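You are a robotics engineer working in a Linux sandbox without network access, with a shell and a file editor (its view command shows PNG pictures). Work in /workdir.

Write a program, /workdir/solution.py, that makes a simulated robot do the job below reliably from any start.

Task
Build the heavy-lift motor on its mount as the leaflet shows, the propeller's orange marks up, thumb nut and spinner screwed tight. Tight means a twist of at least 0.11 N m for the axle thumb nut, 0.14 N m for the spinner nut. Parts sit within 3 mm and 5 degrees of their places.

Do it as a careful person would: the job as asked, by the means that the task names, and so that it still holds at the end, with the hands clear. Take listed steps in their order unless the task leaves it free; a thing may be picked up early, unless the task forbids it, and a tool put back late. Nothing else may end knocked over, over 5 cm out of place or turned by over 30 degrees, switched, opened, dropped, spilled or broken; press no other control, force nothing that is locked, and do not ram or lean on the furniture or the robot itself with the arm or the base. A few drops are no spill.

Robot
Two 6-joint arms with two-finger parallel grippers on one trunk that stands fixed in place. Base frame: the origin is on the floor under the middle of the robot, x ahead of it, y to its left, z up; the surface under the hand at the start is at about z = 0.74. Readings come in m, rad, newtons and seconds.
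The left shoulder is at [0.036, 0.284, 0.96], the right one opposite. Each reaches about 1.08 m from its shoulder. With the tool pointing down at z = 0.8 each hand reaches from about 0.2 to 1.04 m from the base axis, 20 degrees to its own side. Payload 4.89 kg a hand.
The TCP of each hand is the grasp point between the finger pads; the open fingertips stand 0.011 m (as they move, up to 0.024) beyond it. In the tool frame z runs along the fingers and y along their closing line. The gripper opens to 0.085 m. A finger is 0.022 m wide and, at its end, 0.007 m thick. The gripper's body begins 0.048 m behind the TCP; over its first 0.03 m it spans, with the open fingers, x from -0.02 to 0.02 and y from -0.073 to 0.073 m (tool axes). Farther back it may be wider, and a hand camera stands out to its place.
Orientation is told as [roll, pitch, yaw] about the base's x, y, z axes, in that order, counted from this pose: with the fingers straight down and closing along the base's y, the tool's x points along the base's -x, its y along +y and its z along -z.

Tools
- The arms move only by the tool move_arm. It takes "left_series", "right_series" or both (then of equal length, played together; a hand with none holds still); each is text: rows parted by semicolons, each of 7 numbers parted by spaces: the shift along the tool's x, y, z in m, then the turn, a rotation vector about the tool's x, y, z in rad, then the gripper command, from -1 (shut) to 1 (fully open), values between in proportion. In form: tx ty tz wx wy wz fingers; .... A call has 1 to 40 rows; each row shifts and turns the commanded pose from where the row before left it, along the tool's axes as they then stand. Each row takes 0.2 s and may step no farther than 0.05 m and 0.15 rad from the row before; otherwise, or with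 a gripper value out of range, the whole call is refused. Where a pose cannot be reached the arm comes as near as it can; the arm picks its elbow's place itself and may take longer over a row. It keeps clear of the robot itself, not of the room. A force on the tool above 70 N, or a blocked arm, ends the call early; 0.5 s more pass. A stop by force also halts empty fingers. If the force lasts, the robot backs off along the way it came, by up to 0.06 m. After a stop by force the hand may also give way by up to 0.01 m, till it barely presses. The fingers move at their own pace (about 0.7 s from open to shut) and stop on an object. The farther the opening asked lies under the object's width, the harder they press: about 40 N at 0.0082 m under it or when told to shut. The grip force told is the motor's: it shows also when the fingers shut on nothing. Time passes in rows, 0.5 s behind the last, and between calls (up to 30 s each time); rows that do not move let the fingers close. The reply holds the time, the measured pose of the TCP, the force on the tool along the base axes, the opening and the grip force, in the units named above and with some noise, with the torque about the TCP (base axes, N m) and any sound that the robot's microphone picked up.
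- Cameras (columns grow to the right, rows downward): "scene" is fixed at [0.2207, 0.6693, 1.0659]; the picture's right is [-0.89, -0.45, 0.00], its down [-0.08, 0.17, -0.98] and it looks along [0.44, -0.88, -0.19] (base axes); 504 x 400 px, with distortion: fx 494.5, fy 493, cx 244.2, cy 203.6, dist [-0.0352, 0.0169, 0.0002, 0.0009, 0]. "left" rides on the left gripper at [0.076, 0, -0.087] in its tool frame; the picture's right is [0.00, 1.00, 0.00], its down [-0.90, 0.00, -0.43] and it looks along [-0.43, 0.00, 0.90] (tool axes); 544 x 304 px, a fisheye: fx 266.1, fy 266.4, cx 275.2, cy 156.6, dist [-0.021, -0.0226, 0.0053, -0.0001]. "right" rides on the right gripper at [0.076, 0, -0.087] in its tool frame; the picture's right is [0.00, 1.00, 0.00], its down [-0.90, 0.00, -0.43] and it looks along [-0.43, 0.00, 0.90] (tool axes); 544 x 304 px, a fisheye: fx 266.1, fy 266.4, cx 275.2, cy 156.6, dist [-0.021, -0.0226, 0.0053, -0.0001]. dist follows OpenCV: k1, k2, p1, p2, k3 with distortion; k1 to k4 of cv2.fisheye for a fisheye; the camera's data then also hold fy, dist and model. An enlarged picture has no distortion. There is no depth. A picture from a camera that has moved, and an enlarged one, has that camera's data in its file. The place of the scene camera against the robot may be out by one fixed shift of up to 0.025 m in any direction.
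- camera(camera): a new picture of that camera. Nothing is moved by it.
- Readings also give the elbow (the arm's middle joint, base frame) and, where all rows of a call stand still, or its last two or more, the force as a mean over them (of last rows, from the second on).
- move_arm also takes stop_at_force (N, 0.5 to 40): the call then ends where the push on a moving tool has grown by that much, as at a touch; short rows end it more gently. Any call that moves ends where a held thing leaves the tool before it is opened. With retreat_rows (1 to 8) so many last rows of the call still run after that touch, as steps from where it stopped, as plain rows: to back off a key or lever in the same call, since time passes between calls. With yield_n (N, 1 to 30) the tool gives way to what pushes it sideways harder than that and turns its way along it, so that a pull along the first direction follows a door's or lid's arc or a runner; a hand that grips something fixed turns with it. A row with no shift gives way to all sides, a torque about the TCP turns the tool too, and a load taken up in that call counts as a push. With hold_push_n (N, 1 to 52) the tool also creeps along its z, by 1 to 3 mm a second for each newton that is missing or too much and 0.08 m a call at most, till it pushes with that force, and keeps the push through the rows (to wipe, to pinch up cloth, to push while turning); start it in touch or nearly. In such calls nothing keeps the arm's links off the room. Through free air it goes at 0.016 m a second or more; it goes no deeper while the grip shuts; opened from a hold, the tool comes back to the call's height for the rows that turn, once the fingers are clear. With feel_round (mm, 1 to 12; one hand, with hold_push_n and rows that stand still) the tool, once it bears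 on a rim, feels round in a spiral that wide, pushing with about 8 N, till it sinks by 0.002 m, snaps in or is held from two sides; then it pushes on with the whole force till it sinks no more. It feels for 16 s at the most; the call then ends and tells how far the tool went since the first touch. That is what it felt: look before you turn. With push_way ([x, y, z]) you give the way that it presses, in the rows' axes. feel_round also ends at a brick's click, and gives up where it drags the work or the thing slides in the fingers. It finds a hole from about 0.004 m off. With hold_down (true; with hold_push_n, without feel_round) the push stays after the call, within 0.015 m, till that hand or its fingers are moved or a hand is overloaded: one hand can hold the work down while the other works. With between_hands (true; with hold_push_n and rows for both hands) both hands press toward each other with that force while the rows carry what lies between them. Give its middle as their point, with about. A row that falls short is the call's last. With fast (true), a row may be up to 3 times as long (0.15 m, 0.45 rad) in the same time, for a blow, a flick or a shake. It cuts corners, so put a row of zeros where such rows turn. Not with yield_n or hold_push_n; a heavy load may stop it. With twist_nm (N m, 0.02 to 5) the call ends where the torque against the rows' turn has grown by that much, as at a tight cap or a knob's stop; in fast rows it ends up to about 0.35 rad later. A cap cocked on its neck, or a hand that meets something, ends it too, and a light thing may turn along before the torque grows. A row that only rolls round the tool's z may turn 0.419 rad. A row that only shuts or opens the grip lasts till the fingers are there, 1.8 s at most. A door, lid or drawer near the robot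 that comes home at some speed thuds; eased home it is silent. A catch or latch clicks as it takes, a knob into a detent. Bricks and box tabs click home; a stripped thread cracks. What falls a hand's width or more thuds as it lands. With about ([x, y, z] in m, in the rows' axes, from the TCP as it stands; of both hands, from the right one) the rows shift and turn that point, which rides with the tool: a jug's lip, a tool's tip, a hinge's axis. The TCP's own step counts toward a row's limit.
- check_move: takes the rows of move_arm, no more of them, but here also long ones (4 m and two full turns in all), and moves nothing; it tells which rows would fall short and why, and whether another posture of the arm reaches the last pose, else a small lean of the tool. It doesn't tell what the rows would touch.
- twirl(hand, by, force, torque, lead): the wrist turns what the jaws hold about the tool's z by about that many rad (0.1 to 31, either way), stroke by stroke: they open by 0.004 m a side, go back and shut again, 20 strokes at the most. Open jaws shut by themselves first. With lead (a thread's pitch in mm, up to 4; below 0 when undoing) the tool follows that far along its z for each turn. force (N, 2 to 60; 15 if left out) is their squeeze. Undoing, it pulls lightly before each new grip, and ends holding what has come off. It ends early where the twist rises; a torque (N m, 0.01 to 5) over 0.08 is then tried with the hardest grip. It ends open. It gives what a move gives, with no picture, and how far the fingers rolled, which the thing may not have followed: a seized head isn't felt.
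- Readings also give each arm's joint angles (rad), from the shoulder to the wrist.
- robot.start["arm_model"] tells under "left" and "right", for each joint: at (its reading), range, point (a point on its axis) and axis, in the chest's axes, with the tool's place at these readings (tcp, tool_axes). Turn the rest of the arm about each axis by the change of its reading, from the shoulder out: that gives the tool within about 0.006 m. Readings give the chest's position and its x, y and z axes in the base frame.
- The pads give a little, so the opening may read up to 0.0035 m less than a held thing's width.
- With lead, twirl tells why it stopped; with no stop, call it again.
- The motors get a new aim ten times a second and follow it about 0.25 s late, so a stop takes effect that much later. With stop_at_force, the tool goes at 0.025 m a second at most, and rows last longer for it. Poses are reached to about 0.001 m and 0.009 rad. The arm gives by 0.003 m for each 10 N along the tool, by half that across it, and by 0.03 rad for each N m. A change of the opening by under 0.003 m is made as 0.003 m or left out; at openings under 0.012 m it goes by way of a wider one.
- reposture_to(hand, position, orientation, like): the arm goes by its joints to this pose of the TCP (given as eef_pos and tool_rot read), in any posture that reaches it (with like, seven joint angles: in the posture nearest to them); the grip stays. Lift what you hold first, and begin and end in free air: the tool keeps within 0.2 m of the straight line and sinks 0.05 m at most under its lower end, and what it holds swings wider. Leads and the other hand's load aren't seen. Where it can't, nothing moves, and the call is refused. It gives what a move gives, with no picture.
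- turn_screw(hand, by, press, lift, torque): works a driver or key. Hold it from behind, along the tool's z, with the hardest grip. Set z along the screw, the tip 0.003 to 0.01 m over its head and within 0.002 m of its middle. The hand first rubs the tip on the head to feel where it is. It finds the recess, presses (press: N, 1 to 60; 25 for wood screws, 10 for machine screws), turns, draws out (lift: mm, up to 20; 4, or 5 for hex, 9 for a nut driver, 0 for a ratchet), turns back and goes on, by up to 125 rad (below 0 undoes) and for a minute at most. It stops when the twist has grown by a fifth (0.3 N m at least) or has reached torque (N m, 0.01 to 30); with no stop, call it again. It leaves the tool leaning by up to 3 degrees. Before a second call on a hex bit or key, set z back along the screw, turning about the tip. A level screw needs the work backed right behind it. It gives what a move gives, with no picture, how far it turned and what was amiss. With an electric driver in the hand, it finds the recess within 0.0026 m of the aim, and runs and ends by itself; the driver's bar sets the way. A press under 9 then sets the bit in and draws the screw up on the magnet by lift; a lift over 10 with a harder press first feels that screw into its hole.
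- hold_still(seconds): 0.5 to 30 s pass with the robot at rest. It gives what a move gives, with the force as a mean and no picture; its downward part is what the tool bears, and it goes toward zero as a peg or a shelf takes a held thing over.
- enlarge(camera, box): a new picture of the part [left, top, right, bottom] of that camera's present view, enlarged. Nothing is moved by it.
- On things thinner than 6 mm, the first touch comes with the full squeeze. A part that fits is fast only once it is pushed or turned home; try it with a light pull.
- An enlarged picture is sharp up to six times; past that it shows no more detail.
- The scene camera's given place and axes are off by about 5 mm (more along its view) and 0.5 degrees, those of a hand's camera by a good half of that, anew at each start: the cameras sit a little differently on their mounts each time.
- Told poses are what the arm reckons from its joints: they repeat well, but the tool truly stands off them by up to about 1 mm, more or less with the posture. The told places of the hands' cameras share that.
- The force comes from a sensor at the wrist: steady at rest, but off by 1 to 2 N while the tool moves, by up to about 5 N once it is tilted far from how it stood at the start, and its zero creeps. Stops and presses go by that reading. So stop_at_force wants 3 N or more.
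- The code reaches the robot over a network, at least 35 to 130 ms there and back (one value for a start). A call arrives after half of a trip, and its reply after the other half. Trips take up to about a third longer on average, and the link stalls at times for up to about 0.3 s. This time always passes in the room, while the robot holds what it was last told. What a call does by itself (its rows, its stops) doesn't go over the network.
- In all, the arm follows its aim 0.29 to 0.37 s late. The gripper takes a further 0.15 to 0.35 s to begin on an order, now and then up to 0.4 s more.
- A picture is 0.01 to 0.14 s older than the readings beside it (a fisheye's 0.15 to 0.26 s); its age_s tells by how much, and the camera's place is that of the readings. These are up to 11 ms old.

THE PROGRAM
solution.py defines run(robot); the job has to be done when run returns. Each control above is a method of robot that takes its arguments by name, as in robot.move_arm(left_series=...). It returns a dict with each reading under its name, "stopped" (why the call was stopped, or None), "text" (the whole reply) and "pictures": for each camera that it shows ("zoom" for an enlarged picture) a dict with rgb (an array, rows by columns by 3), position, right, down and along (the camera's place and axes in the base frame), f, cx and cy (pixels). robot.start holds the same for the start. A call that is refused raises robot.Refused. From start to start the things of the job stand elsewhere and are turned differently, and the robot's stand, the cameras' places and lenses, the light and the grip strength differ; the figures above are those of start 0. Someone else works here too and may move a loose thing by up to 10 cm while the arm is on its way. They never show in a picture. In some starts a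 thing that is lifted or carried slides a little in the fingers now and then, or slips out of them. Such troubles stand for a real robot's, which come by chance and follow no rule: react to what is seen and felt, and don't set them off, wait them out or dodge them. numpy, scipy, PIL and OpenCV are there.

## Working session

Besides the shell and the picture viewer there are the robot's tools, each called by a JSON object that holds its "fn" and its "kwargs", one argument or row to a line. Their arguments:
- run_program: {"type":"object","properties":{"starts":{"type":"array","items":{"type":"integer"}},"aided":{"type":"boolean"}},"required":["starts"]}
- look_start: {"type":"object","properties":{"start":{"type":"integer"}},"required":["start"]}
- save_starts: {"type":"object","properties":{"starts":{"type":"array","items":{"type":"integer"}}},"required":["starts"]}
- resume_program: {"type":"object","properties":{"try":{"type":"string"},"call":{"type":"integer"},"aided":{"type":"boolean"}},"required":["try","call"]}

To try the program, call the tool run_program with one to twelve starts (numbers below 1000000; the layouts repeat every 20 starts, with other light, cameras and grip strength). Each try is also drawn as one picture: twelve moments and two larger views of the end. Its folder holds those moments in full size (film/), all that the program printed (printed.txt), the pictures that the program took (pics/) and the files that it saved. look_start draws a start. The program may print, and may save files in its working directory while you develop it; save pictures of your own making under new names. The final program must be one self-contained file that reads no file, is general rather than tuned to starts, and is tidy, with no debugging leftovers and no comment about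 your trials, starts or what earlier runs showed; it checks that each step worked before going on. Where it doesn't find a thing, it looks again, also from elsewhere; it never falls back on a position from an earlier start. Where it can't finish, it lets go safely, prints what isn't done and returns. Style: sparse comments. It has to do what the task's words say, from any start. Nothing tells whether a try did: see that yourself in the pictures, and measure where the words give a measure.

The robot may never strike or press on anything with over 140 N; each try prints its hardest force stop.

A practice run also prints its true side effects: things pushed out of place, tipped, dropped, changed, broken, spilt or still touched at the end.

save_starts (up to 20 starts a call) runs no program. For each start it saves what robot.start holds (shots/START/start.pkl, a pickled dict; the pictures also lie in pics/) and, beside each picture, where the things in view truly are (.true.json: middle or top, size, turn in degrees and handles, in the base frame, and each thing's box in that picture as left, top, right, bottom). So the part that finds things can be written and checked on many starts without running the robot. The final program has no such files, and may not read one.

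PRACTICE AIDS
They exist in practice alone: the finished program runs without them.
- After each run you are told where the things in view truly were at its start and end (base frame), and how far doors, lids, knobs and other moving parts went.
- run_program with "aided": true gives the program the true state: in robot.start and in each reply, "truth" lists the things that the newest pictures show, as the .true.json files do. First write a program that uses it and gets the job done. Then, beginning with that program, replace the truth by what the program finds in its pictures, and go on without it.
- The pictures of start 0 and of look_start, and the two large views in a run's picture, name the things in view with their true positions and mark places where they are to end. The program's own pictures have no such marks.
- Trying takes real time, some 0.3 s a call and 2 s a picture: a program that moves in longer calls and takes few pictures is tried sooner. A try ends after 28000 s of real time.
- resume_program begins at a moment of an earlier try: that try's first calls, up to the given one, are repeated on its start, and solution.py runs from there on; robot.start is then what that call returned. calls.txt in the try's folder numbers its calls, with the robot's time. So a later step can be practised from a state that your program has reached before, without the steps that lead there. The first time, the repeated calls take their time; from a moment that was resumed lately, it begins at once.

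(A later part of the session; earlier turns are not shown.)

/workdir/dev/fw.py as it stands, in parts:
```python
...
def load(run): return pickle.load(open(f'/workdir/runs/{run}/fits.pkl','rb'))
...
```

```bash
cd /workdir && cat src/d_job.py
```

```text
# ---------------------------------------------------------------- the job

@dataclass
class Step:
    name: str
    kind: str
    width: float  # of the part, where the fingers hold it
    waist: float  # the height of that place over its foot
    depth: float  # how far the fingertips reach past that place
    seat: float  # the height of its foot over the table, when it is home
    lead: float = 0.0  # mm a turn
    twist: float = 0.0  # N m that count as tight
    pitches: tuple = (-0.65, 1.1)  # how far the hand can lean when it sets the part on the table

    @property
    def shape(self):
        return SHAPES[self.kind]

    @property
    def hang(self):
        """How far its foot lies under the TCP."""
        return fingertip(self.width) + self.waist - self.depth


STEPS = [
    Step("stator", "stator", 0.048, 0.007, 0.005, 0.053),
    Step("lower bearing", "bearing", 0.026, 0.004, 0.003, 0.068),
    Step("spacer", "spacer", 0.017, 0.005, 0.004, 0.076),
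    Step("upper bearing", "bearing", 0.026, 0.004, 0.003, 0.086),
    Step("rotor bell", "bell", 0.034, 0.034, 0.010, 0.0535),
    Step("thumb nut", "nut", 0.023, 0.020, 0.004, 0.098, 1.25, 0.11),
    PROPELLER := Step("propeller", "propeller", 0.040, 0.004, 0.003, 0.097, pitches=(-0.65, 1.5)),
    Step("spinner", "spinner", 0.035, 0.012, 0.006, 0.105, 1.5, 0.14),
]
SPARE, PINCH = 0.011, 0.004  # the opening over a part's width to pass it, and under it to hold it
HIGH = 1.06
SURVEY = [((0.40, 0.14), (0.40, -0.24)), ((0.56, 0.30), (0.56, -0.40)), ((0.72, 0.14), (0.72, -0.22))]
WIDER_SURVEY = [((0.32, 0.36), (0.32, -0.42)), ((0.56, 0.10), (0.56, -0.22)), ((0.78, 0.36), (0.78, -0.44))]


@dataclass
class Grip:
    hand: Hand
    position: np.ndarray
    angles: np.ndarray
    pitch: float  # of the hand, to set the part down upright
    direct: bool  # whether the part can go on the axle as it is held
    cost: float


class Load:
    """A part in the fingers, with its pose in the tool's axes."""

    def __init__(self, hand, step, pose, grip):
        self.step, self.grip = step, grip
        self.pose = Pose((pose.foot - hand.position) @ hand.axes, hand.axes.T @ pose.axes)
        if grip.direct:
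            self.pose.foot[1] = np.clip(self.pose.foot[1], -0.7 * MM, 0.7 * MM)  # the jaws centre it
        self.points = self.pose.place(body(step.kind))

    def carried_by(self, hand):
        return Pose(hand.position + hand.axes @ self.pose.foot, hand.axes @ self.pose.axes)


def grips(hand, step, pose, points, misses):
    """Ways to take a part that lies among `points`; those of failed tries cost more."""
    waist, own, boxes = pose.place(UP * step.waist), pose.place(step.shape.points), hand_boxes(step.width + SPARE)
    bottom = own[:, 2].min()
    points = points[(points[:, 2] > bottom + 1.5 * MM) & (np.linalg.norm(points - waist, axis=1) < 0.3)]
    line = pose.axes[:, 0] if step is PROPELLER else pose.axis
    facing = np.arctan2(*(waist[:2] - hand.base)[::-1])
    yaws = facing + wrap(np.arctan2(line[1], line[0]) + np.radians(np.arange(0, 360, 10)) - facing).clip(-2.9, 2.9)
    wanted = step.depth + 0.002 * np.sin(pose.tilt)
    topple = min(np.arctan2(step.shape.radius, step.shape.height * 0.7), 0.7)
    for yaw, lean, aside in product(yaws, (0, 0.25, -0.25, 0.5, -0.5), (0, 0.007, -0.007)):
        angles = np.array([0, lean, yaw])
        x, y, z = tool_axes(angles).T
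        skew = max(abs(y @ pose.axis), abs(y @ line))
        depth = min(wanted, (waist[2] + aside * x[2] - 0.011 * abs(x[2]) - bottom - 0.8 * MM) / -z[2])
        position = waist + (depth - fingertip(step.width)) * z + aside * x
        if skew > 0.3 or depth < 0.5 * MM or room(own, boxes[:2], position, angles) < 2 * MM:
            continue
        if not all(hand.reaches(position - back * z, angles) for back in (0, 0.06)):
            continue
        needed = wrap(lean - np.arctan2(pose.axis @ heading(yaw), pose.axis[2]))
        pitch = np.clip(needed, *step.pitches)
        direct = lean == aside == 0 and pose.tilt < 0.001 and pose.foot[2] == TABLE
        clear = min(room(points, boxes, position, angles), 0.02)
        failed = sum(abs(angles - miss).max() < 0.24 + 0.3 * (lean == miss[1]) for miss in misses)
        cost = (30 / (1 + clear / MM) + 0.7 * abs(yaw) + 4 * abs(lean) + 300 * abs(aside) + 30 * skew
                + 15 * abs(needed - pitch) / topple + 2 * (wanted - depth) / MM
                + 6 * (not direct) + 5 * failed)
        yield Grip(hand, position, angles, pitch, direct, cost)


class Job:
    def __init__(self, robot):
        self.robot, self.table = robot, Table()
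        self.hands = [Hand(robot, "left"), Hand(robot, "right")]
        self.working = self.hands[0]
        self.done = []

    # Getting about

    def other(self, hand):
        return self.hands[hand is self.hands[0]]

    def straighten(self, hand):
        """Draws a leaning hand back and points it down."""
        while hand.way_out:
            hand.go(*hand.way_out.pop(), rest=0)
        if abs(hand.angles[1]) > 0.05:
            back, yaw = hand.aim - 0.07 * hand.axes[:, 2], hand.aim_angles[2]
            above = np.r_[back[:2], max(back[2], lowest(self.table.obstacles(), hand.boxes(), back[:2], yaw))]
            hand.go(above, down(yaw), via=[(back, hand.aim_angles), (above, hand.aim_angles)], step=0.02)

    def travel(self, hand, goal, angles, gap=None):
        """Takes the hand to a pose, over or round what stands in the way."""
        self.straighten(hand)
        points, boxes = self.table.obstacles(), hand.boxes(gap or 0)
        start, end = np.r_[hand.aim, hand.aim_angles[2]], np.r_[goal, angles[2]]
        back = min(start[0], end[0], self.table.mount.xy[0] if self.table.mount else 1)
        ways = []
        for knots in ([start, end], [start, np.r_[back, start[1:]], np.r_[back, end[1:]], end]):
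            legs = [np.linspace(a, b, int(max(np.hypot(*(b - a)[:2]) / 0.025, abs(b - a)[3] / 0.13)) + 2)[1:]
                    for a, b in zip(knots, knots[1:])]
            way = np.vstack([start, *legs])
            floor = np.array([lowest(points, boxes, p[:2], p[3]) for p in way])
            ceiling = np.array([hand.ceiling(p[:2]) for p in way])
            way[:, 2] = np.maximum(way[:, 2], floor.max()).clip(max=ceiling)
            ways.append((np.max(floor - ceiling).clip(min=0) * 100 + way[:, 2].max() + 0.02 * len(knots), way))
        way = min(ways, key=lambda way: way[0])[1]
        hand.go(way[0, :3], step=0.02, rest=0)
        hand.go(goal, angles, via=[(p[:3], down(p[3])) for p in way] + [(way[-1, :3], angles)], gap=gap)

    def hover(self, hand, xy, height, yaw):
        """Takes the open hand over a place, or as near to that as it gets."""
        points, boxes, place = self.table.obstacles(), hand_boxes(FULL_GAP), np.array(xy)
        for _ in range(40):
            if lowest(points, boxes, place, yaw) > height:
                place[0] -= 0.01
            elif hand.ceiling(place) < height:
                place += 0.01 * unit(hand.base - place)
        self.travel(hand, hand.off_wall(np.r_[place, height]), down(yaw), FULL_GAP)

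    def park(self, hand):
        place = hand.off_wall([0.42, 0.53 * hand.sign, HIGH])
        if np.linalg.norm(hand.aim - place) > 0.02:
            self.travel(hand, place, down(0), None if hand.load else FULL_GAP)

    def call_up(self, hand):
        self.park(self.other(hand))
        self.working = hand
        return hand

    def call_to(self, xy):
        return self.call_up(min(self.hands, key=lambda hand: np.linalg.norm(xy - hand.base)))

    # Looking

    def plan(self, hand):
        if self.table.measured:
            return Plan(hand.look(), hand.solids() + self.table.stack(), self.table.mount)
        return Plan(hand.look(), hand.solids())

    def survey(self, places):
        plans = []
        for hand in self.hands:
            self.travel(hand, np.r_[hand.aim[:2].clip(max=(0.6, 1)), HIGH], down(0), FULL_GAP)
        for pair in places:
            outward_first = sorted(zip(self.hands, pair), key=lambda go: go[0].sign * (go[0].aim[1] - go[1][1]))
            for hand, xy in outward_first:
                hand.go(hand.off_wall([*xy, HIGH]), down(0))
                plans.append(self.plan(hand))
        for hand in self.hands:
            hand.wall = find_side_edge(plans) if np.isinf(hand.wall) else hand.wall
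        mounts = [find for plan in plans for find in plan.finds if find.kind == "mount"]
        self.table.mount = self.table.mount or max(mounts, key=lambda find: find.weight, default=None)
        self.table.leaflet = self.table.leaflet or find_leaflet(plans)
        if self.table.mount:
            self.table.note(plans)

    def look_over(self, hand, xy, yaw=0.0):
        self.hover(hand, xy, 0.97, yaw)
        plan = self.plan(hand)
        self.table.note([plan])
        return plan

    def look_round_mount(self):
        hand = self.call_to(self.table.mount.xy)
        for yaw in (-2.3, -0.8, 0.8, 2.3):
            self.look_over(hand, hand.axle - 0.02 * heading(yaw)[:2], yaw)

    def search(self, step):
        """The likeliest place of a part; where none is promising, it looks again."""
        for look in (self.look_round_mount, partial(self.survey, SURVEY), partial(self.survey, WIDER_SURVEY)):
            find = self.table.best(step.kind)
            if find and len(find.misses) != 3:
                return find
            look()
        if not self.table.best(step.kind):
            raise DeadEnd(f"the {step.name} was not found")
        return self.table.best(step.kind)

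    def two_views(self, hand, find, yaw, margin):
        shape, views = SHAPES[find.kind], []
        for turn in sorted((yaw - 0.6, yaw + 0.6), key=lambda turn: abs(turn - hand.aim_angles[2])):
            self.hover(hand, find.xy, 0.92, turn)
            views.append(hand.zoom(find.foot + UP * shape.height / 2, max(shape.radius, shape.height * 0.6) + margin))
        return views

    def locate(self, hand, find):
        """The pose of a loose part, or None where it isn't seen."""
        shape, inward = SHAPES[find.kind], self.table.mount.xy - find.xy
        yaw = np.arctan2(inward[1], inward[0]) if 0.02 < np.linalg.norm(inward) < 0.1 else 0.0
        yaw = np.clip(wrap(yaw + (0, 1.2, -1.2)[len(find.misses) % 3]), -2.0, 2.0)
        views = self.two_views(hand, find, yaw, 0.025)
        pose = find_pose(views, shape, find.foot, find.yaw)
        if pose.match < 0.4:
            return None
        find.xy = pose.place(UP * shape.height / 2)[:2]
        if pose.tilt < 0.1 and abs(pose.foot[2] - TABLE) < 0.003:
            return Pose(np.r_[find.xy, TABLE], rot(UP * pose.yaw))
        return pose

    def calibrate(self, hand):
        mount = self.table.mount
        for yaws in ((0.0, 1.4, -1.4), (0.3, -1.1, 1.7)):
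            pictures = []
            self.travel(hand, np.r_[mount.xy, min(0.97, hand.ceiling(mount.xy))], down(yaws[0]), FULL_GAP)
            hand.look()
            for height, turns in ((hand.aim[2], yaws), (0.89, yaws[::-1])):
                for yaw in turns:
                    hand.go(np.r_[mount.xy, height], down(yaw), rest=2)
                    pictures.append(hand.zoom(np.r_[mount.xy, TABLE + 0.051], 0.05).picture)
            result = calibrate(pictures, mount.xy)
            if result:
                hand.fix, hand.axle = result
                mount.xy = hand.axle
                return
        raise Trouble("the mount could not be measured")

    # Taking a part

    def grasp(self, hand, step, pose, grip):
        shape, way = step.shape, tool_axes(grip.angles)[:, 2]
        back = way * (pose.place(shape.points)[:, 2].max() + 0.045 - grip.position[2]) / way[2]
        self.travel(hand, grip.position + back, grip.angles, step.width + SPARE)
        if grip.direct:
            view = hand.zoom(pose.place(UP * shape.height / 2), shape.radius + 0.02)
            pose = fit([view], shape, pose, play((4, 4, 0), (0, 0, 0.05)), reach=6)
            if pose.match < 0.4:
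                return False
            grip.position[:2] = pose.foot[:2]
        hand.settle(grip.position + back)
        if not hand.move(grip.position, step=0.005, stop_at_force=6):
            short = (grip.position - hand.position) @ way
            if short > step.depth + 0.001:
                return False
            hand.go(hand.aim - 0.0015 * way)
            grip.direct &= short < 0.002
        hand.set_gap(step.width - PINCH)
        held = hand.holds(step.width)
        if held and grip.direct:
            view = hand.zoom(pose.place(UP * shape.height / 2), shape.radius + 0.012)
            pose = fit([view], shape, pose, play((2, 2, 0), (0, 0, 0.05)), reach=4)
            held = pose.match > 0.25 and np.linalg.norm(pose.foot[:2] - hand.position[:2]) < 0.003
        if held:
            hand.load = Load(hand, step, pose, grip)
        else:
            hand.set_gap(step.width + SPARE)
        return held

    def set_down(self, hand):
        """Stands the held part on a free spot; a propeller with its marks down is stood on a tip, to topple over."""
        load, points = hand.load, self.table.obstacles()
        boxes, places = hand.boxes(hand.gap + 0.02, load.grip.pitch), []
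        reach = np.vstack([load.points, box_corners(hand_boxes(hand.gap))])
        back = 0.1 if load.grip.pitch > 1.2 else 0.0
        spots = grid(np.arange(0.44, 0.74, 0.04), hand.sign * np.arange(-0.16, 0.38, 0.04))
        for xy, yaw in product(spots, (-2.0, -1.6, -1.2, -0.8, 0.8, 1.2, 1.6, 2.0)):
            angles = np.array([0, load.grip.pitch, yaw])
            axes = tool_axes(angles)
            position = np.r_[xy, TABLE - (reach @ axes[2]).min()]
            if all(hand.reaches(position - out * axes[:, 2], angles) for out in (0, back + 0.07)):
                ground = Plan.sample(self.table.ground, xy + circle(24)[:, :2] * 0.08).mean()
                score = min(room(points, boxes, position, angles), 0.08) + 0.1 * ground
                places.append((score - 0.03 * np.linalg.norm(xy - hand.aim[:2]), position, angles))
        _, position, angles = max(places, key=lambda place: place[0])
        self.travel(hand, position + 0.025 * UP, angles)
        if not hand.move(position - 0.002 * UP, step=0.002, stop_at_force=5):
            hand.go(hand.aim + MM * UP)
        pose = load.carried_by(hand)
        self.table.loose.append(Find(load.step.kind, pose.place(UP * load.step.shape.height / 2)[:2], 5, pose.yaw))
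        hand.release()
        if back:
            hand.go(hand.aim - back * hand.axes[:, 2], step=0.008)
        self.straighten(hand)

    def fetch(self, step):
        """Returns a hand that holds the part upright; one that lies or is hemmed in is first stood in the open."""
        for _ in range(10):
            find = self.search(step)
            self.swing_blades_off(find)
            near = self.call_to(find.xy)
            self.look_over(near, find.xy)
            if find not in self.table.loose:
                continue
            pose, points = self.locate(near, find), self.table.obstacles(but=find)
            ways = [grip for hand in self.hands if pose for grip in grips(hand, step, pose, points, find.misses)]
            grip = min(ways, key=lambda grip: grip.cost + 8 * (grip.hand is not near), default=None)
            note("grip", step.name, pose and round(pose.tilt, 2), grip and (grip.hand is near, grip.angles.round(2), round(grip.pitch, 2), grip.direct, round(grip.cost, 1)))
            find.misses.append(grip.angles if grip else np.full(3, np.inf))
            if grip and self.grasp(self.call_up(grip.hand), step, pose, grip):
                self.table.forget(find)
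                if grip.direct:
                    return grip.hand
                self.set_down(grip.hand)
        raise DeadEnd(f"the {step.name} could not be taken up")

    # Putting it on

    def has_slid(self, hand):
        shape, pose = hand.load.step.shape, hand.load.carried_by(hand)
        view = hand.zoom(pose.place(UP * shape.height / 2), shape.radius + 0.016)
        seen = fit([view], shape, pose, np.c_[view.axes[:, :2].T * 0.003, np.zeros((2, 3))], reach=7)
        return seen.match < 0.15 or abs((seen.foot - pose.foot) @ view.axes[:, 1]) > 1.4 * MM

    def lower(self, hand, step, wary):
        """Threads the held part on the axle until it bears, and lets go of it."""
        top = TABLE + self.table.top()
        turn = wrap(self.table.mount.yaw + np.pi / 2 - hand.load.carried_by(hand).yaw, np.pi)
        yaw = hand.aim_angles[2] + turn if step is PROPELLER else 0.0
        self.travel(hand, np.r_[hand.axle, top + 0.022 + step.hang], down(wrap(yaw)))
        if wary and self.has_slid(hand):
            raise Trouble(f"the {step.name} has slid in the fingers")
        offset = hand.position - hand.load.carried_by(hand).foot
        start, aside = np.r_[hand.axle, top + 0.007] + offset, np.zeros(3)
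        for attempt in range(10):
            hand.settle(start + aside, step=0.01)
            unloaded = hand.force
            hand.move(np.r_[hand.aim[:2], TABLE + step.seat - 0.004 + offset[2]], step=0.002,
                      stop_at_force=4 if step.lead else 6)
            over = hand.position[2] - offset[2] - TABLE - step.seat
            note("lowered", step.name, round(over / MM, 1))
            if over < (0.014 if step.lead else 0.007) or not hand.holds(step.width):
                hand.release()
                return
            push = (hand.force - unloaded) * (1, 1, 0)
            if np.linalg.norm(push) > 2:
                aside += MM * unit(push)
            else:
                aside = MM * np.sqrt(attempt + 1) * heading(2.4 * attempt)
            hand.go(hand.aim + 0.005 * UP, step=0.002)
            start[2] = hand.aim[2]
        raise Trouble(f"the {step.name} catches on the axle")

    def is_on(self, step, yaw=0.0):
        """Looks whether a part is on the axle: home, or on its thread."""
        hand = self.call_up(self.working)
        self.table.loose = [find for find in self.table.loose if not find.base]
        part = self.table.built[step.name] = Find(step.kind, hand.axle, base=step.seat + 0.003 * bool(step.lead))
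        if step is PROPELLER:
            part.yaw = self.blade_yaw(hand) or 0.0
        views = self.two_views(hand, part, yaw, 0.022)
        pose = fit(views, step.shape, Pose(part.foot, rot(UP * part.yaw)), play((2, 2, 5), (0.03, 0.03, 0.1)), reach=5)
        over = pose.foot[2] - TABLE - step.seat
        off = pose.place(UP * step.waist)[:2] - hand.axle
        upright = pose.match > 0.48 and pose.tilt < (0.12 if step.lead else 0.087) and np.linalg.norm(off) < 0.0025
        note("is_on", step.name, "match %.2f tilt %.3f over %.1f" % (pose.match, pose.tilt, over / MM), off / MM)
        if upright and -0.0025 < over < (0.009 if step.lead else 0.0025):
            part.base = step.seat + over * bool(step.lead)
            return True
        del self.table.built[step.name]
        pose = find_pose(views, step.shape, part.foot + 0.008 * UP, part.yaw)
        bottom = pose.place(step.shape.points)[:, 2].min() - TABLE
        note("astray", step.name, "match %.2f tilt %.3f bottom %.1f" % (pose.match, pose.tilt, bottom / MM), (pose.foot[:2] - hand.axle) / MM)
        if pose.match > 0.58 and bottom > step.seat - 0.003:
            self.table.loose.append(Find(step.kind, pose.place(UP * step.shape.height / 2)[:2], 10, pose.yaw, bottom))
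        return False

    def take_hold(self, hand, step, yaw):
        """Grips a part that is on the axle."""
        self.travel(hand, np.r_[hand.axle, TABLE + self.table.top() + 0.035], down(yaw), step.width + SPARE)
        hand.settle(np.r_[hand.axle, hand.aim[2]])
        hand.go(np.r_[hand.aim[:2], TABLE + self.table.built[step.name].base + step.hang], step=0.005, stop_at_force=6)
        hand.set_gap(step.width - PINCH)
        if not hand.holds(step.width):
            raise Trouble(f"the fingers missed the {step.name} on the axle")

    # The propeller's blades

    def blade_yaw(self, hand):
        self.hover(hand, hand.axle, 0.97, 0.0)
        plan = Plan(hand.look(), hand.solids(), height=PROPELLER.seat + PROPELLER.waist)
        return plan.blade_yaw(plan.other, hand.axle, 0.07)

    def turn_blades(self, goal, leeway):
        hand, propeller = self.call_up(self.working), self.table.built[PROPELLER.name]
        for _ in range(4):
            yaw = self.blade_yaw(hand)
            note("blades", yaw, goal)
            if yaw is None:
                break
            propeller.yaw, turn = yaw, wrap(goal - yaw, np.pi)
            if abs(turn) < leeway:
                return
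            self.take_hold(hand, PROPELLER, wrap(yaw + turn / 2, np.pi) - turn / 2)
            hand.go(angles=hand.aim_angles + down(turn), rest=3)
            hand.release()
            propeller.yaw = goal
        raise Trouble("the propeller could not be turned")

    def swing_blades_off(self, find):
        propeller = self.table.built.get(PROPELLER.name)
        if propeller and not find.base:
            along, across = abs(turned(find.xy - propeller.xy, -propeller.yaw))
            if along < BLADE + 0.04 and across < min(0.06 + 0.03 * len(find.misses), along):
                self.turn_blades(np.arctan2(*(find.xy - propeller.xy)[::-1]) + np.pi / 2, 0.3)

    # Screwing

    def hold_bell(self, hand):
        """Grips the bell's rim from the side, under the blades, so that it can't spin."""
        angles = np.array([0, -1.1, 0])
        way = tool_axes(angles)[:, 2]
        position = np.r_[hand.axle, TABLE + 0.065] - 0.008 * way
        for pose in ((np.r_[hand.axle + (-0.2, 0.2 * hand.sign), 1.0], angles / 2),
                     (position - 0.09 * way + 0.06 * UP, angles), (position - 0.07 * way, angles)):
            hand.go(*pose, gap=FULL_GAP, rest=0)
            hand.way_out.append(pose)
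        hand.go(position, step=0.005, stop_at_force=8)
        hand.set_gap(SHUT)
        if not hand.holds(2 * SHAPES["bell"].radius):
            raise Trouble("the fingers missed the rotor bell")

    def screw(self, step):
        hand, holder = self.working, self.other(self.working)
        if step.kind == "spinner":
            self.turn_blades(np.pi / 2, 0.25)
        self.take_hold(hand, step, 0.0)
        if step.kind == "spinner":
            self.hold_bell(holder)
        for _ in range(3):
            hand.twirl(by=31, force=15, torque=1.5 * step.twist, lead=step.lead)
            if hand.stopped:
                break
        tight = hand.meets_twist(step.width, 1.25 * step.twist)
        note("twist", step.name, tight, 1)
        hand.release()
        holder.release()
        if not (self.is_on(step) and self.table.built[step.name].base < step.seat + 0.0025 and tight):
            raise Trouble(f"the {step.name} is not screwed tight")

    # The whole

    def clear(self):
        """Puts down what is held, and takes the hands away."""
        for hand in sorted(self.hands, key=lambda hand: -len(hand.way_out)):
            if hand.load and hand.holds(hand.load.step.width):
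                self.set_down(hand)
            lost = hand.load
            hand.release()
            if lost:
                self.look_over(hand, hand.position[:2])
            self.park(hand)

    def persist(self, action, tries):
        for attempt in range(tries):
            try:
                if attempt:
                    self.clear()
                return action(attempt)
            except (Trouble, self.robot.Refused) as trouble:
                note("TROUBLE", trouble)
                if attempt == tries - 1:
                    raise

    def prepare(self, attempt):
        self.survey(WIDER_SURVEY if attempt % 2 else SURVEY)
        mount = self.table.mount
        if not mount or not self.table.leaflet and not attempt:
            raise Trouble("the mount or the leaflet was not found")
        for hand in self.hands:
            self.calibrate(self.call_up(hand))
        mount.yaw = self.look_over(self.working, mount.xy + (0.03, 0)).plate_yaw(mount.xy)
        self.table.measured = True

    def build(self, step, attempt):
        if not (attempt and self.is_on(step)):
            self.lower(self.fetch(step), step, wary=attempt < 5)
            if not (self.is_on(step) or self.is_on(step, 1.4)):
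                raise Trouble(f"the {step.name} is not in its place")
        if step.lead:
            self.screw(step)

    def do_all(self):
        self.persist(self.prepare, 3)
        for step in STEPS:
            self.persist(partial(self.build, step), 10)
            self.done.append(step.name)
        self.persist(lambda _: self.turn_blades(self.table.mount.yaw + np.pi / 2, 0.045), 2)


def note(*words):
    pass


def run(robot):
    job = Job(robot)
    try:
        job.do_all()
        print("The motor is built.")
    except Exception as trouble:
        undone = [step.name for step in STEPS if step.name not in job.done]
        print(f"Stopped: {trouble}. Not done: {', '.join(undone) or 'lining up the propeller'}.")
    try:
        job.persist(lambda _: job.clear(), 2)
    except (Trouble, robot.Refused) as trouble:
        print(f"The hands are not clear: {trouble}.")
```

```bash
cd /workdir && cat src/z_dbg.py src/z_juggle.py src/z_drop.py; cat dev/brief.sh dev/seg.sh; ls runs | tail -30
```

```text
import pickle, sys, time, traceback, os
np.set_printoptions(precision=4, suppress=True, linewidth=250)
_log = open("log.txt", "w", buffering=1)
_fits, _plans, _state = [], [], {"truth": None, "n": 0, "t": 0}
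_run, _fit, _find_pose, _plan_init, _do_all = run, fit, find_pose, Plan.__init__, Job.do_all


def note(*words):
    print("#", *[str(w)[:140].replace("array", "").replace("np.float64", "") for w in words], file=_log)


def _who():
    names = [f.name for f in traceback.extract_stack()[:-2] if f.name not in ("run", "do_all", "send", "move", "go", "call", "<module>", "_run_code", "build", "persist", "travel", "hover")]
    return ">".join(names[-2:])


class Spy:
    def __init__(self, robot):
        self.robot, self.start, self.Refused = robot, robot.start, robot.Refused
        self.seen = {}

    def __getattr__(self, name):
        def call(**k):
            r = getattr(self.robot, name)(**k)
            _state["n"] += 1
            side = k.get("hand") or k.get("camera") or ("left" if "left_series" in k else "right")
            line = f"{_state['n']} {name[:5]} {side[0]} {_who()}"
            if name not in ("camera", "enlarge", "check_move"):
                g = lambda key: r[f"{side}_{key}"]
                line += f" t{r['time']} {g('eef_pos')} {g('tool_rot')} F{g('force')} T{g('torque')[2]} gap {g('finger_gap')} {g('grip_force')}"
                if r["stopped"]:
                    line += " STOP " + r["stopped"].replace("the force on the tool changed by as much as was asked; the commanded pose now lies on the row's line, as far along as the tool got", "touch")
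                extra = [l for l in r["text"].split("\n") if not l.startswith(("time", "left", "right", "chest", "stopped"))]
                if extra:
                    line += " ++ " + " | ".join(extra)
            elif r.get("truth"):
                _state["truth"] = r["truth"]
                for t in r["truth"]:
                    key = (t["name"], tuple(t["centre"]), t["tilt"])
                    if key not in self.seen and t["name"] != "leaflet":
                        self.seen[key] = 1
                        line += f" <{t['name'].split()[-1]} {t['centre']} z{t['foot_top_z']} y{t['yaw']} tilt {t['tilt']}>"
            print(line.replace(", ", ","), file=_log)
            return r
        return call


def _keep(views, shape, out, **more):
    kind = [k for k in SHAPES if SHAPES[k] is shape][0]
    pack = lambda v: dict(picture={**v.picture, "rgb": cv2.imencode(".jpg", v.picture["rgb"], [1, 96])[1]}, eye=v.eye, axes=v.axes, gain=v.gain)
    _fits.append(dict(n=_state["n"], who=more.pop("who"), kind=kind, views=[pack(v) for v in views], truth=_state["truth"], out=(out.foot, out.axes, out.match), **more))
    return kind


def fit(views, shape, pose, freedom, reach=0):
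    out = _fit(views, shape, pose, freedom, reach)
    who = _who()
    if shape is not SHAPES["mount"] and "fitted" not in who:
        kind = _keep(views, shape, out, who=who, start=(pose.foot, pose.axes), freedom=freedom, reach=reach)
        note("fit", kind, who.split(">")[-1], "moved", ((out.foot - pose.foot) / MM).round(1), "at", out.foot, "tilt %.1f match %.2f" % (np.degrees(out.tilt), out.match))
    return out


def find_pose(views, shape, spot, yaw):
    out = _find_pose(views, shape, spot, yaw)
    kind = _keep(views, shape, out, who=_who() + ">pose", spot=spot, yaw=yaw)
    note("pose", kind, "moved", ((out.place(UP * shape.height / 2) - spot) / MM).round(1)[:2], "at", out.foot, "tilt %.1f match %.2f" % (np.degrees(out.tilt), out.match))
    return out


def _init(self, view, hidden, mount=None, height=0.006):
    _plan_init(self, view, hidden, mount, height)
    _plans.append(dict(n=_state["n"], picture=view.picture, eye=view.eye, axes=view.axes, gain=view.gain, hidden=[np.float32(h) for h in hidden], truth=_state["truth"],
                       mount=mount and (mount.xy, mount.yaw), height=height))
    if height < 0.01:
        note("finds", *[f"{f.kind[:4]}{f.xy.round(3)}" for f in self.finds])


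def _all(self):
    try:
        _do_all(self)
    except Exception:
        traceback.print_exc(file=_log)
        raise


Plan.__init__, Job.do_all = _init, _all


def run(robot):
    t = time.time()
    try:
        _run(Spy(robot))
    except Exception:
        traceback.print_exc(file=_log)
        print([l.strip()[-90:] for l in traceback.format_exc().split('\n') if 'solution' in l][-2:], traceback.format_exc().split('\n')[-2])
    finally:
        pickle.dump(_fits, open("fits.pkl", "wb"))
        pickle.dump(_plans, open("plans.pkl", "wb"))
        note("real time", time.time() - t)


# practice only: lets parts fall and takes them up again, without building
def _let_fall(self, hand, step, rng):
    share = max(rng.uniform(-0.8, 0.7), 0)
    goal = np.r_[hand.aim[:2] + share * (hand.axle - hand.aim[:2]), 0]
    goal[2] = max(lowest(self.table.obstacles(), hand.boxes(), goal[:2], hand.aim_angles[2]) + 0.04 * (step is PROPELLER), rng.uniform(0.85, 0.92))
    self.travel(hand, goal, hand.aim_angles)
    angles = hand.aim_angles
    big = 0.6 if step.kind in ("bearing", "stator", "propeller") else 0.35
    hand.go(angles=angles + [rng.uniform(-big, big), rng.uniform(-0.35, 0.35), 0])
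    hand.move(gap=hand.gap + 0.02, rest=5)
    hand.go(angles=angles)
    note("INJECT", step.name, "share %.2f" % share, goal)


def _juggle(self):
    rng = np.random.default_rng(int(self.robot.start["pictures"]["left"]["rgb"].sum()))
    self.persist(self.prepare, 3)
    for index, count in ((4, 2), (6, 3), (0, 2), (1, 2), (5, 1), (7, 1), (2, 1)):
        step = STEPS[index]
        try:
            for k in range(count + 1):
                self.clear()
                hand = self.persist(lambda _: self.fetch(step), 6)
                if k < count:
                    _let_fall(self, hand, step, rng)
        except Exception as e:
            note("FAILED", step.name, repr(e))
            print("FAILED", step.name, repr(e)[-50:])


Job.do_all = _juggle


# practice only: lets parts fall, to exercise the recovery
_lower, _dropped = Job.lower, set()
_CHANCE = {"stator": 0.4, "bearing": 0.15, "spacer": 0.5, "bell": 0.7, "nut": 0.7, "propeller": 0.7, "spinner": 0.6}


def _dropping_lower(self, hand, step, wary):
    rng = np.random.default_rng([int(self.robot.start["left_eef_pos"][0] * 1e4), int(self.robot.start["pictures"]["left"]["rgb"].sum()), STEPS.index(step)])
    if step.name not in _dropped and rng.random() < _CHANCE[step.kind]:
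        _dropped.add(step.name)
        share = max(rng.uniform(-0.8, 1.0), 0)
        goal = np.r_[hand.aim[:2] + share * (hand.axle - hand.aim[:2]), 0]
        goal[2] = max(lowest(self.table.obstacles(), hand.boxes(), goal[:2], hand.aim_angles[2]) + 0.03 * (step is PROPELLER), rng.uniform(0.84, 0.92))
        self.travel(hand, goal, hand.aim_angles)
        angles = hand.aim_angles
        hand.go(angles=angles + [rng.uniform(-0.2, 0.2), rng.uniform(-0.35, 0.35), 0])
        hand.move(gap=hand.gap + 0.02, rest=5)
        hand.go(angles=angles)
        note("INJECT", step.name, "share %.2f" % share, goal)
        raise Trouble("the held thing left the tool")
    return _lower(self, hand, step, wary)


Job.lower = _dropping_lower
#!/bin/bash
# anomalies only
for d in /workdir/runs/$1_start*; do echo "== $(basename $d)"; python3 /workdir/dev/brief.py $d/log.txt; done
#!/bin/bash
# seg.sh run from to
awk -v a=$2 -v b=$3 '/^[0-9]+ /{n=$1} n>=a&&n<=b' /workdir/runs/$1/log.txt | grep -v '^# finds' | grep -v '^[0-9]* \(enlar\|camer\) [^<]*$' | sed -e 's/  */ /g; s/ move_//; s/ t[0-9.]* / /; s/stopped in row \([0-9]*\) ([a-z]* hand):/r\1/; s/the held thing left.*measured one/DROP/; s/np\.//g; s/ T-\?[0-9.]* / /' | cut -c1-${4:-170}
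019_start44
019_start45
019_start46
019_start47
019_start48
019_start49
019_start50
019_start51
020_start52
020_start53
020_start54
020_start55
020_start56
020_start57
020_start58
020_start59
020_start60
020_start61
021_start62
021_start63
021_start64
021_start65
021_start66
021_start67
022_start62
022_start63
022_start65
022_start66
022_start67
022_start75
```

```bash
cd /workdir && dev/seg.sh 022_start62 770 800 220; echo; ls runs/022_start65; cat runs/022_start65/printed.txt; grep -n "thud\|sound\|++" runs/022_start65/log.txt | cut -c1-260 | head -40
```

```text
771 r locate>two_views [0.6248,-0.2132,0.9195] [-0.002,0.002,0.962] F[0.3,-0.6,0.6] gap 0.0848 0.0
# pose propeller moved [-0.9 0.3] at [ 0.6238 -0.212 0.7454] tilt 10.0 match 1.00
# grip propeller 0.18 (True, ([ 0. , 0. , -0.08]), (-0.08), False_, (45.7))
773 r fetch>grasp [0.6242,-0.2124,0.8016] [0.0,0.005,-0.084] F[-0.5,-0.7,0.5] gap 0.0508 0.1
774 r grasp>settle [0.6242,-0.2124,0.8018] [0.0,0.005,-0.084] F[-0.5,-0.5,0.7] gap 0.0508 0.0
775 r fetch>grasp [0.6236,-0.2133,0.7686] [0.002,0.005,-0.084] F[-0.1,-0.8,2.1] gap 0.0508 0.0
776 r grasp>set_gap [0.624,-0.2129,0.7713] [-0.003,0.0,-0.08] F[0.2,-0.9,1.7] gap 0.0367 0.2 STOP r3 DROP
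# TROUBLE the right hand was stopped: r3 DROP
777 r clear>release [0.6241,-0.213,0.7705] [-0.003,0.0,-0.08] F[0.2,-0.4,0.4] gap 0.0508 0.0
778 r clear>park [0.6238,-0.2128,0.84] [-0.003,0.0,-0.08] F[0.3,-0.4,-0.7] gap 0.0508 0.1
779 r clear>park [0.4196,-0.5302,1.0596] [-0.002,0.0,-0.002] F[0.2,0.1,0.2] gap 0.0852 0.1
780 r fetch>look_over [0.5921,-0.0836,0.9706] [-0.003,0.002,-0.002] F[0.0,-0.1,0.1] gap 0.0852 0.1
781 camer r plan>look <propeller [0.623,-0.216,0.749] z[0.734,0.764] y175.0 tilt 15>
782 r locate>two_views [0.5927,-0.0846,0.92] [0.004,0.0,-1.4] F[0.2,-0.7,0.9] gap 0.0852 0.0
784 r locate>two_views [0.5923,-0.0845,0.92] [-0.004,0.004,-2.599] F[0.0,-0.7,0.4] gap 0.0852 0.1
# pose propeller moved [8.2 9.8] at [ 0.6003 -0.0744 0.7413] tilt 0.6 match 0.30
# grip propeller None None
786 r fetch>look_over [0.565,-0.1861,0.9694] [0.003,-0.002,-0.002] F[0.1,-0.1,1.0] gap 0.0852 0.0
788 r locate>two_views [0.5642,-0.1866,0.9202] [-0.002,0.005,0.15] F[0.1,-0.4,0.7] gap 0.0852 0.1
790 r locate>two_views [0.5661,-0.1848,0.9203] [0.0,0.0,-1.044] F[0.3,-0.8,0.3] gap 0.0852 0.0
# pose propeller moved [ 1.1 -1.2] at [ 0.5652 -0.1877 0.7403] tilt 17.8 match 0.44
# grip propeller 0.31 (True, ([0. , 0.5 , 0.06]), (0.2), False, (40.6))
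792 r fetch>grasp [0.5948,-0.1866,0.812] [0.014,0.492,0.075] F[-2.0,-0.3,2.3] gap 0.0512 0.4 STOP r18 the force on the tool passed its limit at 70 N (the readings are from after the stop); the commanded pose is now the m
# TROUBLE the right hand was stopped: r18 the force on the tool passed its limit at 70 N (the readings are from after the 
793 r clear>release [0.5938,-0.1873,0.8107] [0.012,0.496,0.077] F[-3.9,-2.4,1.8] gap 0.0648 0.1 ++ stops so far: 1,the hardest at 70 N
794 r park>straighten [0.6289,-0.1853,0.885] [-0.007,0.009,0.068] F[0.4,-0.3,0.1] gap 0.0653 0.0 ++ stops so far: 1,the hardest at 70 N
795 r clear>park [0.4191,-0.529,1.0613] [0.0,0.004,0.003] F[0.5,-0.1,-0.2] gap 0.0852 0.0 ++ stops so far: 1,the hardest at 70 N
796 r fetch>look_over [0.6585,-0.1769,0.9683] [-0.001,0.002,-0.007] F[-0.2,-0.4,0.3] gap 0.0852 0.1 ++ stops so far: 1,the hardest at 70 N
798 r locate>two_views [0.6579,-0.1772,0.9203] [0.0,0.002,0.365] F[0.2,0.1,1.0] gap 0.0852 0.0 ++ stops so far: 1,the hardest at 70 N
800 r locate>two_views [0.6575,-0.1765,0.9206] [0.0,0.002,1.562] F[-0.2,-0.7,0.2] gap 0.0852 0.0 ++ stops so far: 1,the hardest at 70 N

calls.txt
film
film.png
fits.pkl
log.txt
pics
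plans.pkl
printed.txt
solution.py
The motor is built.
75:63 move_ r _juggle>_let_fall t125.9 [0.5366,-0.2145,0.897] [0.098,-0.169,0.003] F[-0.9,-0.2,0.0] T0.0 gap 0.054 0.0 ++ heard: thud
123:101 move_ r _juggle>_let_fall t214.5 [0.5377,-0.1899,0.9203] [-0.347,-0.274,0.0] F[-0.8,1.9,1.0] T0.01 gap 0.0544 0.1 ++ heard: thud
282:225 move_ l _juggle>_let_fall t470.5 [0.5084,0.0276,0.9112] [0.061,-0.178,0.616] F[0.3,0.7,0.0] T-0.02 gap 0.06 0.0 ++ heard: thud
350:276 move_ r _juggle>_let_fall t568.6 [0.4381,-0.1383,0.8816] [0.094,0.072,0.002] F[0.2,0.1,-0.7] T0.0 gap 0.0676 0.1 ++ heard: thud
409:321 move_ r _juggle>_let_fall t668.0 [0.6319,-0.3513,0.8839] [-0.423,0.077,0.0] F[0.5,1.4,0.3] T0.0 gap 0.0684 0.0 ++ heard: thud
462:362 move_ r _juggle>_let_fall t744.8 [0.7196,-0.1942,0.8858] [-0.427,0.185,0.002] F[1.5,1.3,0.4] T-0.05 gap 0.046 0.1 ++ heard: thud
494:387 move_ r _juggle>_let_fall t788.5 [0.716,-0.2058,0.896] [0.178,0.178,0.0] F[0.5,-0.7,-0.8] T-0.01 gap 0.046 0.1 ++ heard: thud
547:428 move_ l _juggle>_let_fall t874.4 [0.6456,0.0211,0.912] [-0.332,0.238,-0.004] F[-1.6,-1.0,-0.9] T0.04 gap 0.0436 0.0 ++ heard: thud,thud
637:500 move_ r _juggle>_let_fall t1038.5 [0.7736,-0.1322,0.8715] [0.236,-0.054,0.002] F[-0.5,-0.9,0.0] T0.01 gap 0.0548 0.0 ++ heard: thud
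710:558 move_ l _juggle>_let_fall t1170.5 [0.6799,0.0116,0.9111] [-0.22,-0.101,0.0] F[-0.6,0.2,-0.8] T0.01 gap 0.0372 0.1 ++ heard: thud
```

```bash
cd /workdir && dev/seg.sh 022_start62 100 770 200 | grep "^#\|DROP\|STOP\|<prop" | cut -c1-200 | head -120; python3 dev/fw.py 022_start62:771 022_start62:791; cat dev/fw.py | head -60
```

```text
# pose bell moved [16.5 11.6] at [0.8824 0.5898 0.7645] tilt 115.0 match 0.38
# grip rotor bell None None
# pose bell moved [18.8 11.2] at [0.8877 0.5894 0.7678] tilt 114.3 match 0.15
# grip rotor bell None None
# pose bell moved [-1.9 -3.3] at [0.8355 0.1108 0.7738] tilt 111.2 match 0.73
# grip rotor bell 1.94 (True, ([ 0. , -0.5 , 0.61]), (1.1), False, (25.9))
162 l fetch>set_down [0.5997,0.2005,0.7883] [0.005,1.101,0.807] F[0.0,1.2,-2.8] gap 0.0336 18.2 STOP r15 touch
# pose bell moved [0. 1.] at [0.5896 0.1879 0.7405] tilt 0.5 match 0.66
# grip rotor bell 0.0 (True, ([ 0., 0., -0.]), (0.0), True_, (1.4))
# fit bell grasp moved [ 0.2 -0. 0. ] at [0.5897 0.1881 0.74 ] tilt 0.0 match 0.90
# fit bell grasp moved [0.3 0. 0. ] at [0.59 0.1881 0.74 ] tilt 0.0 match 0.86
180 l clear>set_down [0.5993,0.2006,0.7872] [0.0,-0.003,-1.998] F[-0.2,0.3,0.5] gap 0.034 18.2 STOP r15 touch
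# pose propeller moved [0.4 0.9] at [ 0.6357 -0.3669 0.7397] tilt 1.8 match 1.00
# grip propeller 0.0 (True, ([ 0. , 0. , -0.26]), (0.0), True_, (1.6))
# fit propeller grasp moved [0.3 0.1 0. ] at [ 0.6361 -0.3667 0.74 ] tilt 0.0 match 1.00
# fit propeller grasp moved [ 0.1 -0.2 0. ] at [ 0.6362 -0.3669 0.74 ] tilt 0.0 match 1.00
# INJECT propeller share 0.70 [ 0.6286 -0.2016 0.8913]
207 camer r plan>look <propeller [0.627,-0.207,0.75] z[0.734,0.765] y170.0 tilt 13>
# pose propeller moved [-1.1 0.1] at [ 0.6272 -0.207 0.7457] tilt 4.5 match 1.00
# grip propeller 0.08 (True, ([ 0. , 0. , -0.19]), (-0.06), False_, (37.8))
222 camer r plan>look <propeller [0.626,-0.21,0.75] z[0.734,0.765] y169.0 tilt 13>
# pose propeller moved [7. 9.5] at [ 0.5983 -0.0749 0.7381] tilt 12.0 match 0.32
# grip propeller None None
# pose propeller moved [8.1 9.3] at [ 0.6002 -0.0753 0.7416] tilt 4.3 match 0.31
# grip propeller None None
# pose propeller moved [-1. -0.1] at [ 0.6266 -0.2105 0.7466] tilt 3.5 match 1.00
# grip propeller 0.06 (True, ([0. , 0. , 2.94]), (0.03), False_, (39.7))
246 camer r plan>look <propeller [0.625,-0.215,0.75] z[0.734,0.765] y168.0 tilt 15>
# pose propeller moved [-0.9 0.3] at [ 0.6252 -0.2139 0.7456] tilt 9.7 match 1.00
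# grip propeller 0.17 (True, ([ 0. , 0.25, -0.2 ]), (0.17), False, (41.6))
254 r fetch>grasp [0.6306,-0.217,0.7708] [-0.002,0.252,-0.206] F[0.4,-0.2,1.5] gap 0.0512 0.1 STOP r8 touch
256 r grasp>set_gap [0.6309,-0.2165,0.7722] [-0.006,0.25,-0.208] F[0.0,-0.7,1.7] gap 0.0367 0.2 STOP r3 DROP
# TROUBLE the right hand was stopped: r3 DROP
261 camer r plan>look <propeller [0.624,-0.219,0.749] z[0.734,0.765] y170.0 tilt 16>
# pose propeller moved [8. 9.7] at [ 0.6 -0.0746 0.7405] tilt 1.7 match 0.30
# grip propeller None None
# pose propeller moved [-26.1 -5.4] at [ 0.5686 -0.1839 0.7408] tilt 27.2 match 0.25
# grip propeller None None
# pose propeller moved [ 6.4 -6.9] at [ 0.601 -0.185 0.7436] tilt 22.3 match 0.20
# grip propeller None None
# pose propeller moved [-26.8 -3.3] at [ 0.5666 -0.1802 0.7431] tilt 3.2 match 0.26
# grip propeller None None
# pose propeller moved [-0.9 -0.4] at [ 0.6238 -0.219 0.7453] tilt 4.1 match 1.00
# grip propeller 0.07 (True, ([ 0. , -0.5, -0. ]), (-0.53), False, (39.8))
337 r fetch>grasp [0.621,-0.2197,0.7714] [0.0,-0.496,-0.01] F[0.4,0.5,0.7] gap 0.0516 0.2 STOP r8 touch
344 camer r plan>look <propeller [0.623,-0.228,0.744] z[0.74,0.748] y171.0 tilt 0>
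# pose propeller moved [ 8. 10.4] at [ 0.6 -0.0738 0.7415] tilt 1.2 match 0.32
# grip propeller None None
# pose propeller moved [-18.8 6.3] at [ 0.5752 -0.1721 0.7448] tilt 20.8 match 0.21
# grip propeller None None
# pose propeller moved [0.5 0.9] at [ 0.6232 -0.2274 0.7406] tilt 2.1 match 1.00
# grip propeller 0.0 (True, ([ 0. , 0. , -0.16]), (0.0), True_, (35.1))
# fit propeller grasp moved [ 0.4 -0.3 0. ] at [ 0.6236 -0.2276 0.74 ] tilt 0.0 match 1.00
# fit propeller grasp moved [0.2 0.2 0. ] at [ 0.6237 -0.2274 0.74 ] tilt 0.0 match 1.00
# INJECT propeller share 0.00 [ 0.6237 -0.2277 0.912 ]
448 camer r plan>look <propeller [0.63,-0.235,0.744] z[0.74,0.748] y171.0 tilt 0>
# pose propeller moved [0.1 0.6] at [ 0.6306 -0.2346 0.7408] tilt 2.0 match 1.00
# grip propeller 0.0 (True, ([ 0. , 0. , -0.15]), (0.0), True_, (5.3))
# fit propeller grasp moved [0.4 0.1 0. ] at [ 0.6312 -0.2344 0.74 ] tilt 0.0 match 1.00
465 enlar r grasp>zoom <propeller [0.631,-0.235,0.744] z[0.74,0.748] y171.0 tilt 0>
# fit propeller grasp moved [ 0.6 -0.5 0. ] at [ 0.6318 -0.2348 0.74 ] tilt 0.0 match 1.00
# INJECT propeller share 0.50 [ 0.6283 -0.1824 0.8933]
473 camer r plan>look <propeller [0.626,-0.198,0.751] z[0.734,0.767] y170.0 tilt 16> <nut [0.769,-0.209,0.758] z[0.74,0.777] y176.0 tilt 0>
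# pose propeller moved [-0.8 0.3] at [ 0.6261 -0.1983 0.7466] tilt 5.1 match 1.00
# grip propeller 0.09 (True, ([ 0. , 0. , -0.18]), (-0.07), False_, (37.8))
487 r fetch>grasp [0.6271,-0.1989,0.78] [0.001,0.002,-0.178] F[0.0,-0.6,0.1] gap 0.0512 0.1 STOP r7 touch
# pose propeller moved [-1.5 1.3] at [ 0.6264 -0.1982 0.7468] tilt 5.8 match 1.00
# grip propeller 0.1 (True, ([0. , 0. , 2.95]), (0.03), False_, (40.9))
497 r fetch>grasp [0.6267,-0.1992,0.7741] [-0.012,-0.002,2.946] F[0.2,-0.4,1.0] gap 0.0512 0.0 STOP r8 touch
# pose propeller moved [-1. 0.7] at [ 0.6262 -0.1978 0.7467] tilt 8.8 match 1.00
# grip propeller 0.15 (True, ([ 0. , 0.25, -0.18]), (0.17), False, (41.0))
509 r fetch>grasp [0.6312,-0.1992,0.7711] [0.013,0.246,-0.181] F[-0.1,-0.5,0.6] gap 0.0512 0.1 STOP r9 touch
515 camer r plan>look <propeller [0.626,-0.2,0.75] z[0.734,0.766] y169.0 tilt 14>
# pose propeller moved [-5.3 -3.9] at [ 0.6531 -0.1793 0.7375] tilt 22.8 match 0.21
# grip propeller None None
# pose propeller moved [ 0.1 -12.5] at [ 0.6578 -0.1901 0.7575] tilt 168.4 match 0.13
# grip propeller None None
# pose propeller moved [ 0.6 -16.3] at [ 0.6586 -0.1932 0.7549] tilt 175.5 match 0.13
# grip propeller None None
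# pose propeller moved [-0.8 0.4] at [ 0.626 -0.1994 0.7457] tilt 5.3 match 1.00
# grip propeller 0.09 (True, ([ 0. , -0.25, -0.19]), (-0.31), False, (40.9))
585 r fetch>grasp [0.6203,-0.1989,0.7763] [0.016,-0.255,-0.187] F[0.2,-0.7,0.8] gap 0.0512 0.1 STOP r8 touch
# pose propeller moved [-4.7 -1.7] at [ 0.6535 -0.1772 0.7372] tilt 21.7 match 0.16
# grip propeller None None
# pose propeller moved [-15. 11.] at [ 0.5779 -0.1679 0.7463] tilt 20.2 match 0.31
# grip propeller None None
# pose propeller moved [-1.4 0.5] at [ 0.6262 -0.1993 0.7469] tilt 5.7 match 1.00
# grip propeller 0.1 (True, ([ 0. , 0.5, -0.2]), (0.47), False, (43.1))
646 r grasp>set_gap [0.6303,-0.2,0.7736] [0.005,0.503,-0.196] F[0.0,0.3,0.6] gap 0.036 0.0 STOP r3 DROP
# TROUBLE the right hand was stopped: r3 DROP
651 camer r plan>look <propeller [0.623,-0.212,0.75] z[0.734,0.765] y174.0 tilt 15>
# pose propeller moved [7.9 8.7] at [ 0.6 -0.0768 0.742 ] tilt 18.1 match 0.31
# grip propeller None None
# pose propeller moved [-4.6 -0.1] at [ 0.6528 -0.1754 0.7446] tilt 23.0 match 0.12
# grip propeller None None
# pose propeller moved [-0.9 0.1] at [ 0.6229 -0.2114 0.7447] tilt 10.1 match 1.00
# grip propeller 0.18 (True, ([0. , 0.25, 3.03]), (0.32), False, (44.0))
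670 r fetch>grasp [0.6177,-0.2114,0.771] [0.002,0.249,3.033] F[0.3,0.1,1.0] gap 0.0512 0.0 STOP r8 touch
# pose propeller moved [8.2 9.7] at [ 0.6003 -0.0746 0.7407] tilt 0.6 match 0.28
# grip propeller None None
# pose propeller moved [-26.4 -1.1] at [ 0.5654 -0.1763 0.7413] tilt 35.9 match 0.42
# grip propeller 0.63 (True, ([ 0. , 0. , -0.16]), (-0.58), False_, (43.9))
687 r fetch>grasp [0.568,-0.1779,0.7748] [-0.005,0.0,-0.157] F[0.4,-0.3,1.3] gap 0.0512 0.6 STOP r9 touch
690 camer r plan>look <propeller [0.623,-0.211,0.75] z[0.734,0.765] y175.0 tilt 16>
# pose propeller moved [-5.9 -3.7] at [ 0.65 -0.1821 0.7447] tilt 33.2 match 0.16
# grip propeller None None
# pose propeller moved [-0.8 -0.2] at [ 0.6228 -0.2115 0.7459] tilt 5.1 match 1.00
# grip propeller 0.09 (True, ([ 0. , -0.5 , -0.09]), (-0.56), False, (42.0))
704 r grasp>set_gap [0.6205,-0.2111,0.7731] [0.0,-0.504,-0.098] F[0.5,1.1,1.3] gap 0.0364 0.9 STOP r3 DROP
# TROUBLE the right hand was stopped: r3 DROP
709 camer r plan>look <propeller [0.623,-0.213,0.749] z[0.734,0.765] y175.0 tilt 17>
# pose propeller moved [ 7.6 10.3] at [ 0.5994 -0.074 0.7406] tilt 4.6 match 0.30
# grip propeller None None
# pose propeller moved [-2.4 -9.2] at [ 0.5636 -0.1872 0.7442] tilt 19.4 match 0.43
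# grip propeller 0.34 (True, ([0. , 0.25, 0.06]), (-0.08), False, (38.9))
722 r fetch>grasp [0.5723,-0.1865,0.7756] [0.0,0.247,0.065] F[0.5,0.1,2.0] gap 0.0516 0.2 STOP r9 touch
726 camer r plan>look <propeller [0.623,-0.213,0.749] z[0.734,0.765] y175.0 tilt 16>
# pose propeller moved [-6.1 -4.4] at [ 0.6498 -0.1817 0.7444] tilt 23.5 match 0.14
# grip propeller None None
# pose propeller moved [-1.2 -0.3] at [ 0.623 -0.2128 0.7456] tilt 5.5 match 1.00
"""viewer for v2 fits.pkl"""
import sys,pickle,cv2,numpy as np
sys.path.insert(0,'/workdir')
src=''.join(open(f'/workdir/src/{n}.py').read() for n in ('a_vision','b_table','c_hand','d_job'))
import types
S=types.ModuleType('sol');sys.modules['sol']=S;exec(compile(src,'sol','exec'),S.__dict__)
np.set_printoptions(precision=4,suppress=True,linewidth=200)
def view(d):
    p=dict(d['picture']);p['rgb']=cv2.imdecode(p['rgb'],1) if p['rgb'].ndim<3 else p['rgb']
    v=S.View(p,np.zeros(6),d['gain']);v.eye,v.axes=d['eye'],d['axes'];return v
def load(run): return pickle.load(open(f'/workdir/runs/{run}/fits.pkl','rb'))
def draw(v,shape,poses,size=320,cue=None):
    im=np.clip(v.picture['rgb']*v.gain*1.3,0,255).astype(np.uint8)
    if cue: c=v.cue(cue);im=np.dstack([np.clip((c-c.min())/np.ptp(c)*255,0,255).astype(np.uint8)]*3)
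    k=size/max(im.shape[:2]);im=cv2.resize(im,None,fx=k,fy=k,interpolation=cv2.INTER_AREA)
    for pose,col in zip(poses,((255,255,0),(255,0,255))):
        for _,_,uv,_ in S.expected_edges(v,shape,pose):
            for u,w in uv*k: cv2.circle(im,(int(u),int(w)),0,col,-1)
    out=np.zeros((size,size,3),np.uint8);out[:im.shape[0],:im.shape[1]]=im;return out
def sheet(ims,path,cols=4):
    ims=ims+[ims[0]*0]*(-len(ims)%cols)
    cv2.imwrite(path,np.vstack([np.hstack(ims[i:i+cols]) for i in range(0,len(ims),cols)])[...,::-1])
def label(im,t): cv2.putText(im,t,(3,13),0,0.42,(255,255,255),1);return im
if __name__=='__main__':
    ims=[]
    for a in sys.argv[1:]:
        run,n=a.split(':');f=[f for f in load(run) if f['n']==int(n)][0]
        for d in f['views']: ims.append(label(draw(view(d),S.SHAPES[f['kind']],[S.Pose(*f['out'])]),f"{run[4:]} {n} {f['who'][-9:]} {f['out'][2]:.2f}"))
    sheet(ims,'/workdir/dev/out.png')Traceback (most recent call last):
  File "/workdir/dev/fw.py", line 27, in <module>
    run,n=a.split(':');f=[f for f in load(run) if f['n']==int(n)][0]
                         ~~~~~~~~~~~~~~~~~~~~~~~~~~~~~~~~~~~~~~~~^^^
IndexError: list index out of range
```

```bash
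cd /workdir && python3 - <<'E'
import sys; sys.path.insert(0,'dev')
from fw import *
print([f['n'] for f in load('022_start62') if 740<f['n']<800 or 205<f['n']<250])
E
python3 dev/fw.py 022_start62:772 022_start62:791 2>&1 | tail -1
```

```text
[214, 226, 232, 238, 749, 755, 766, 772, 785, 791]
```

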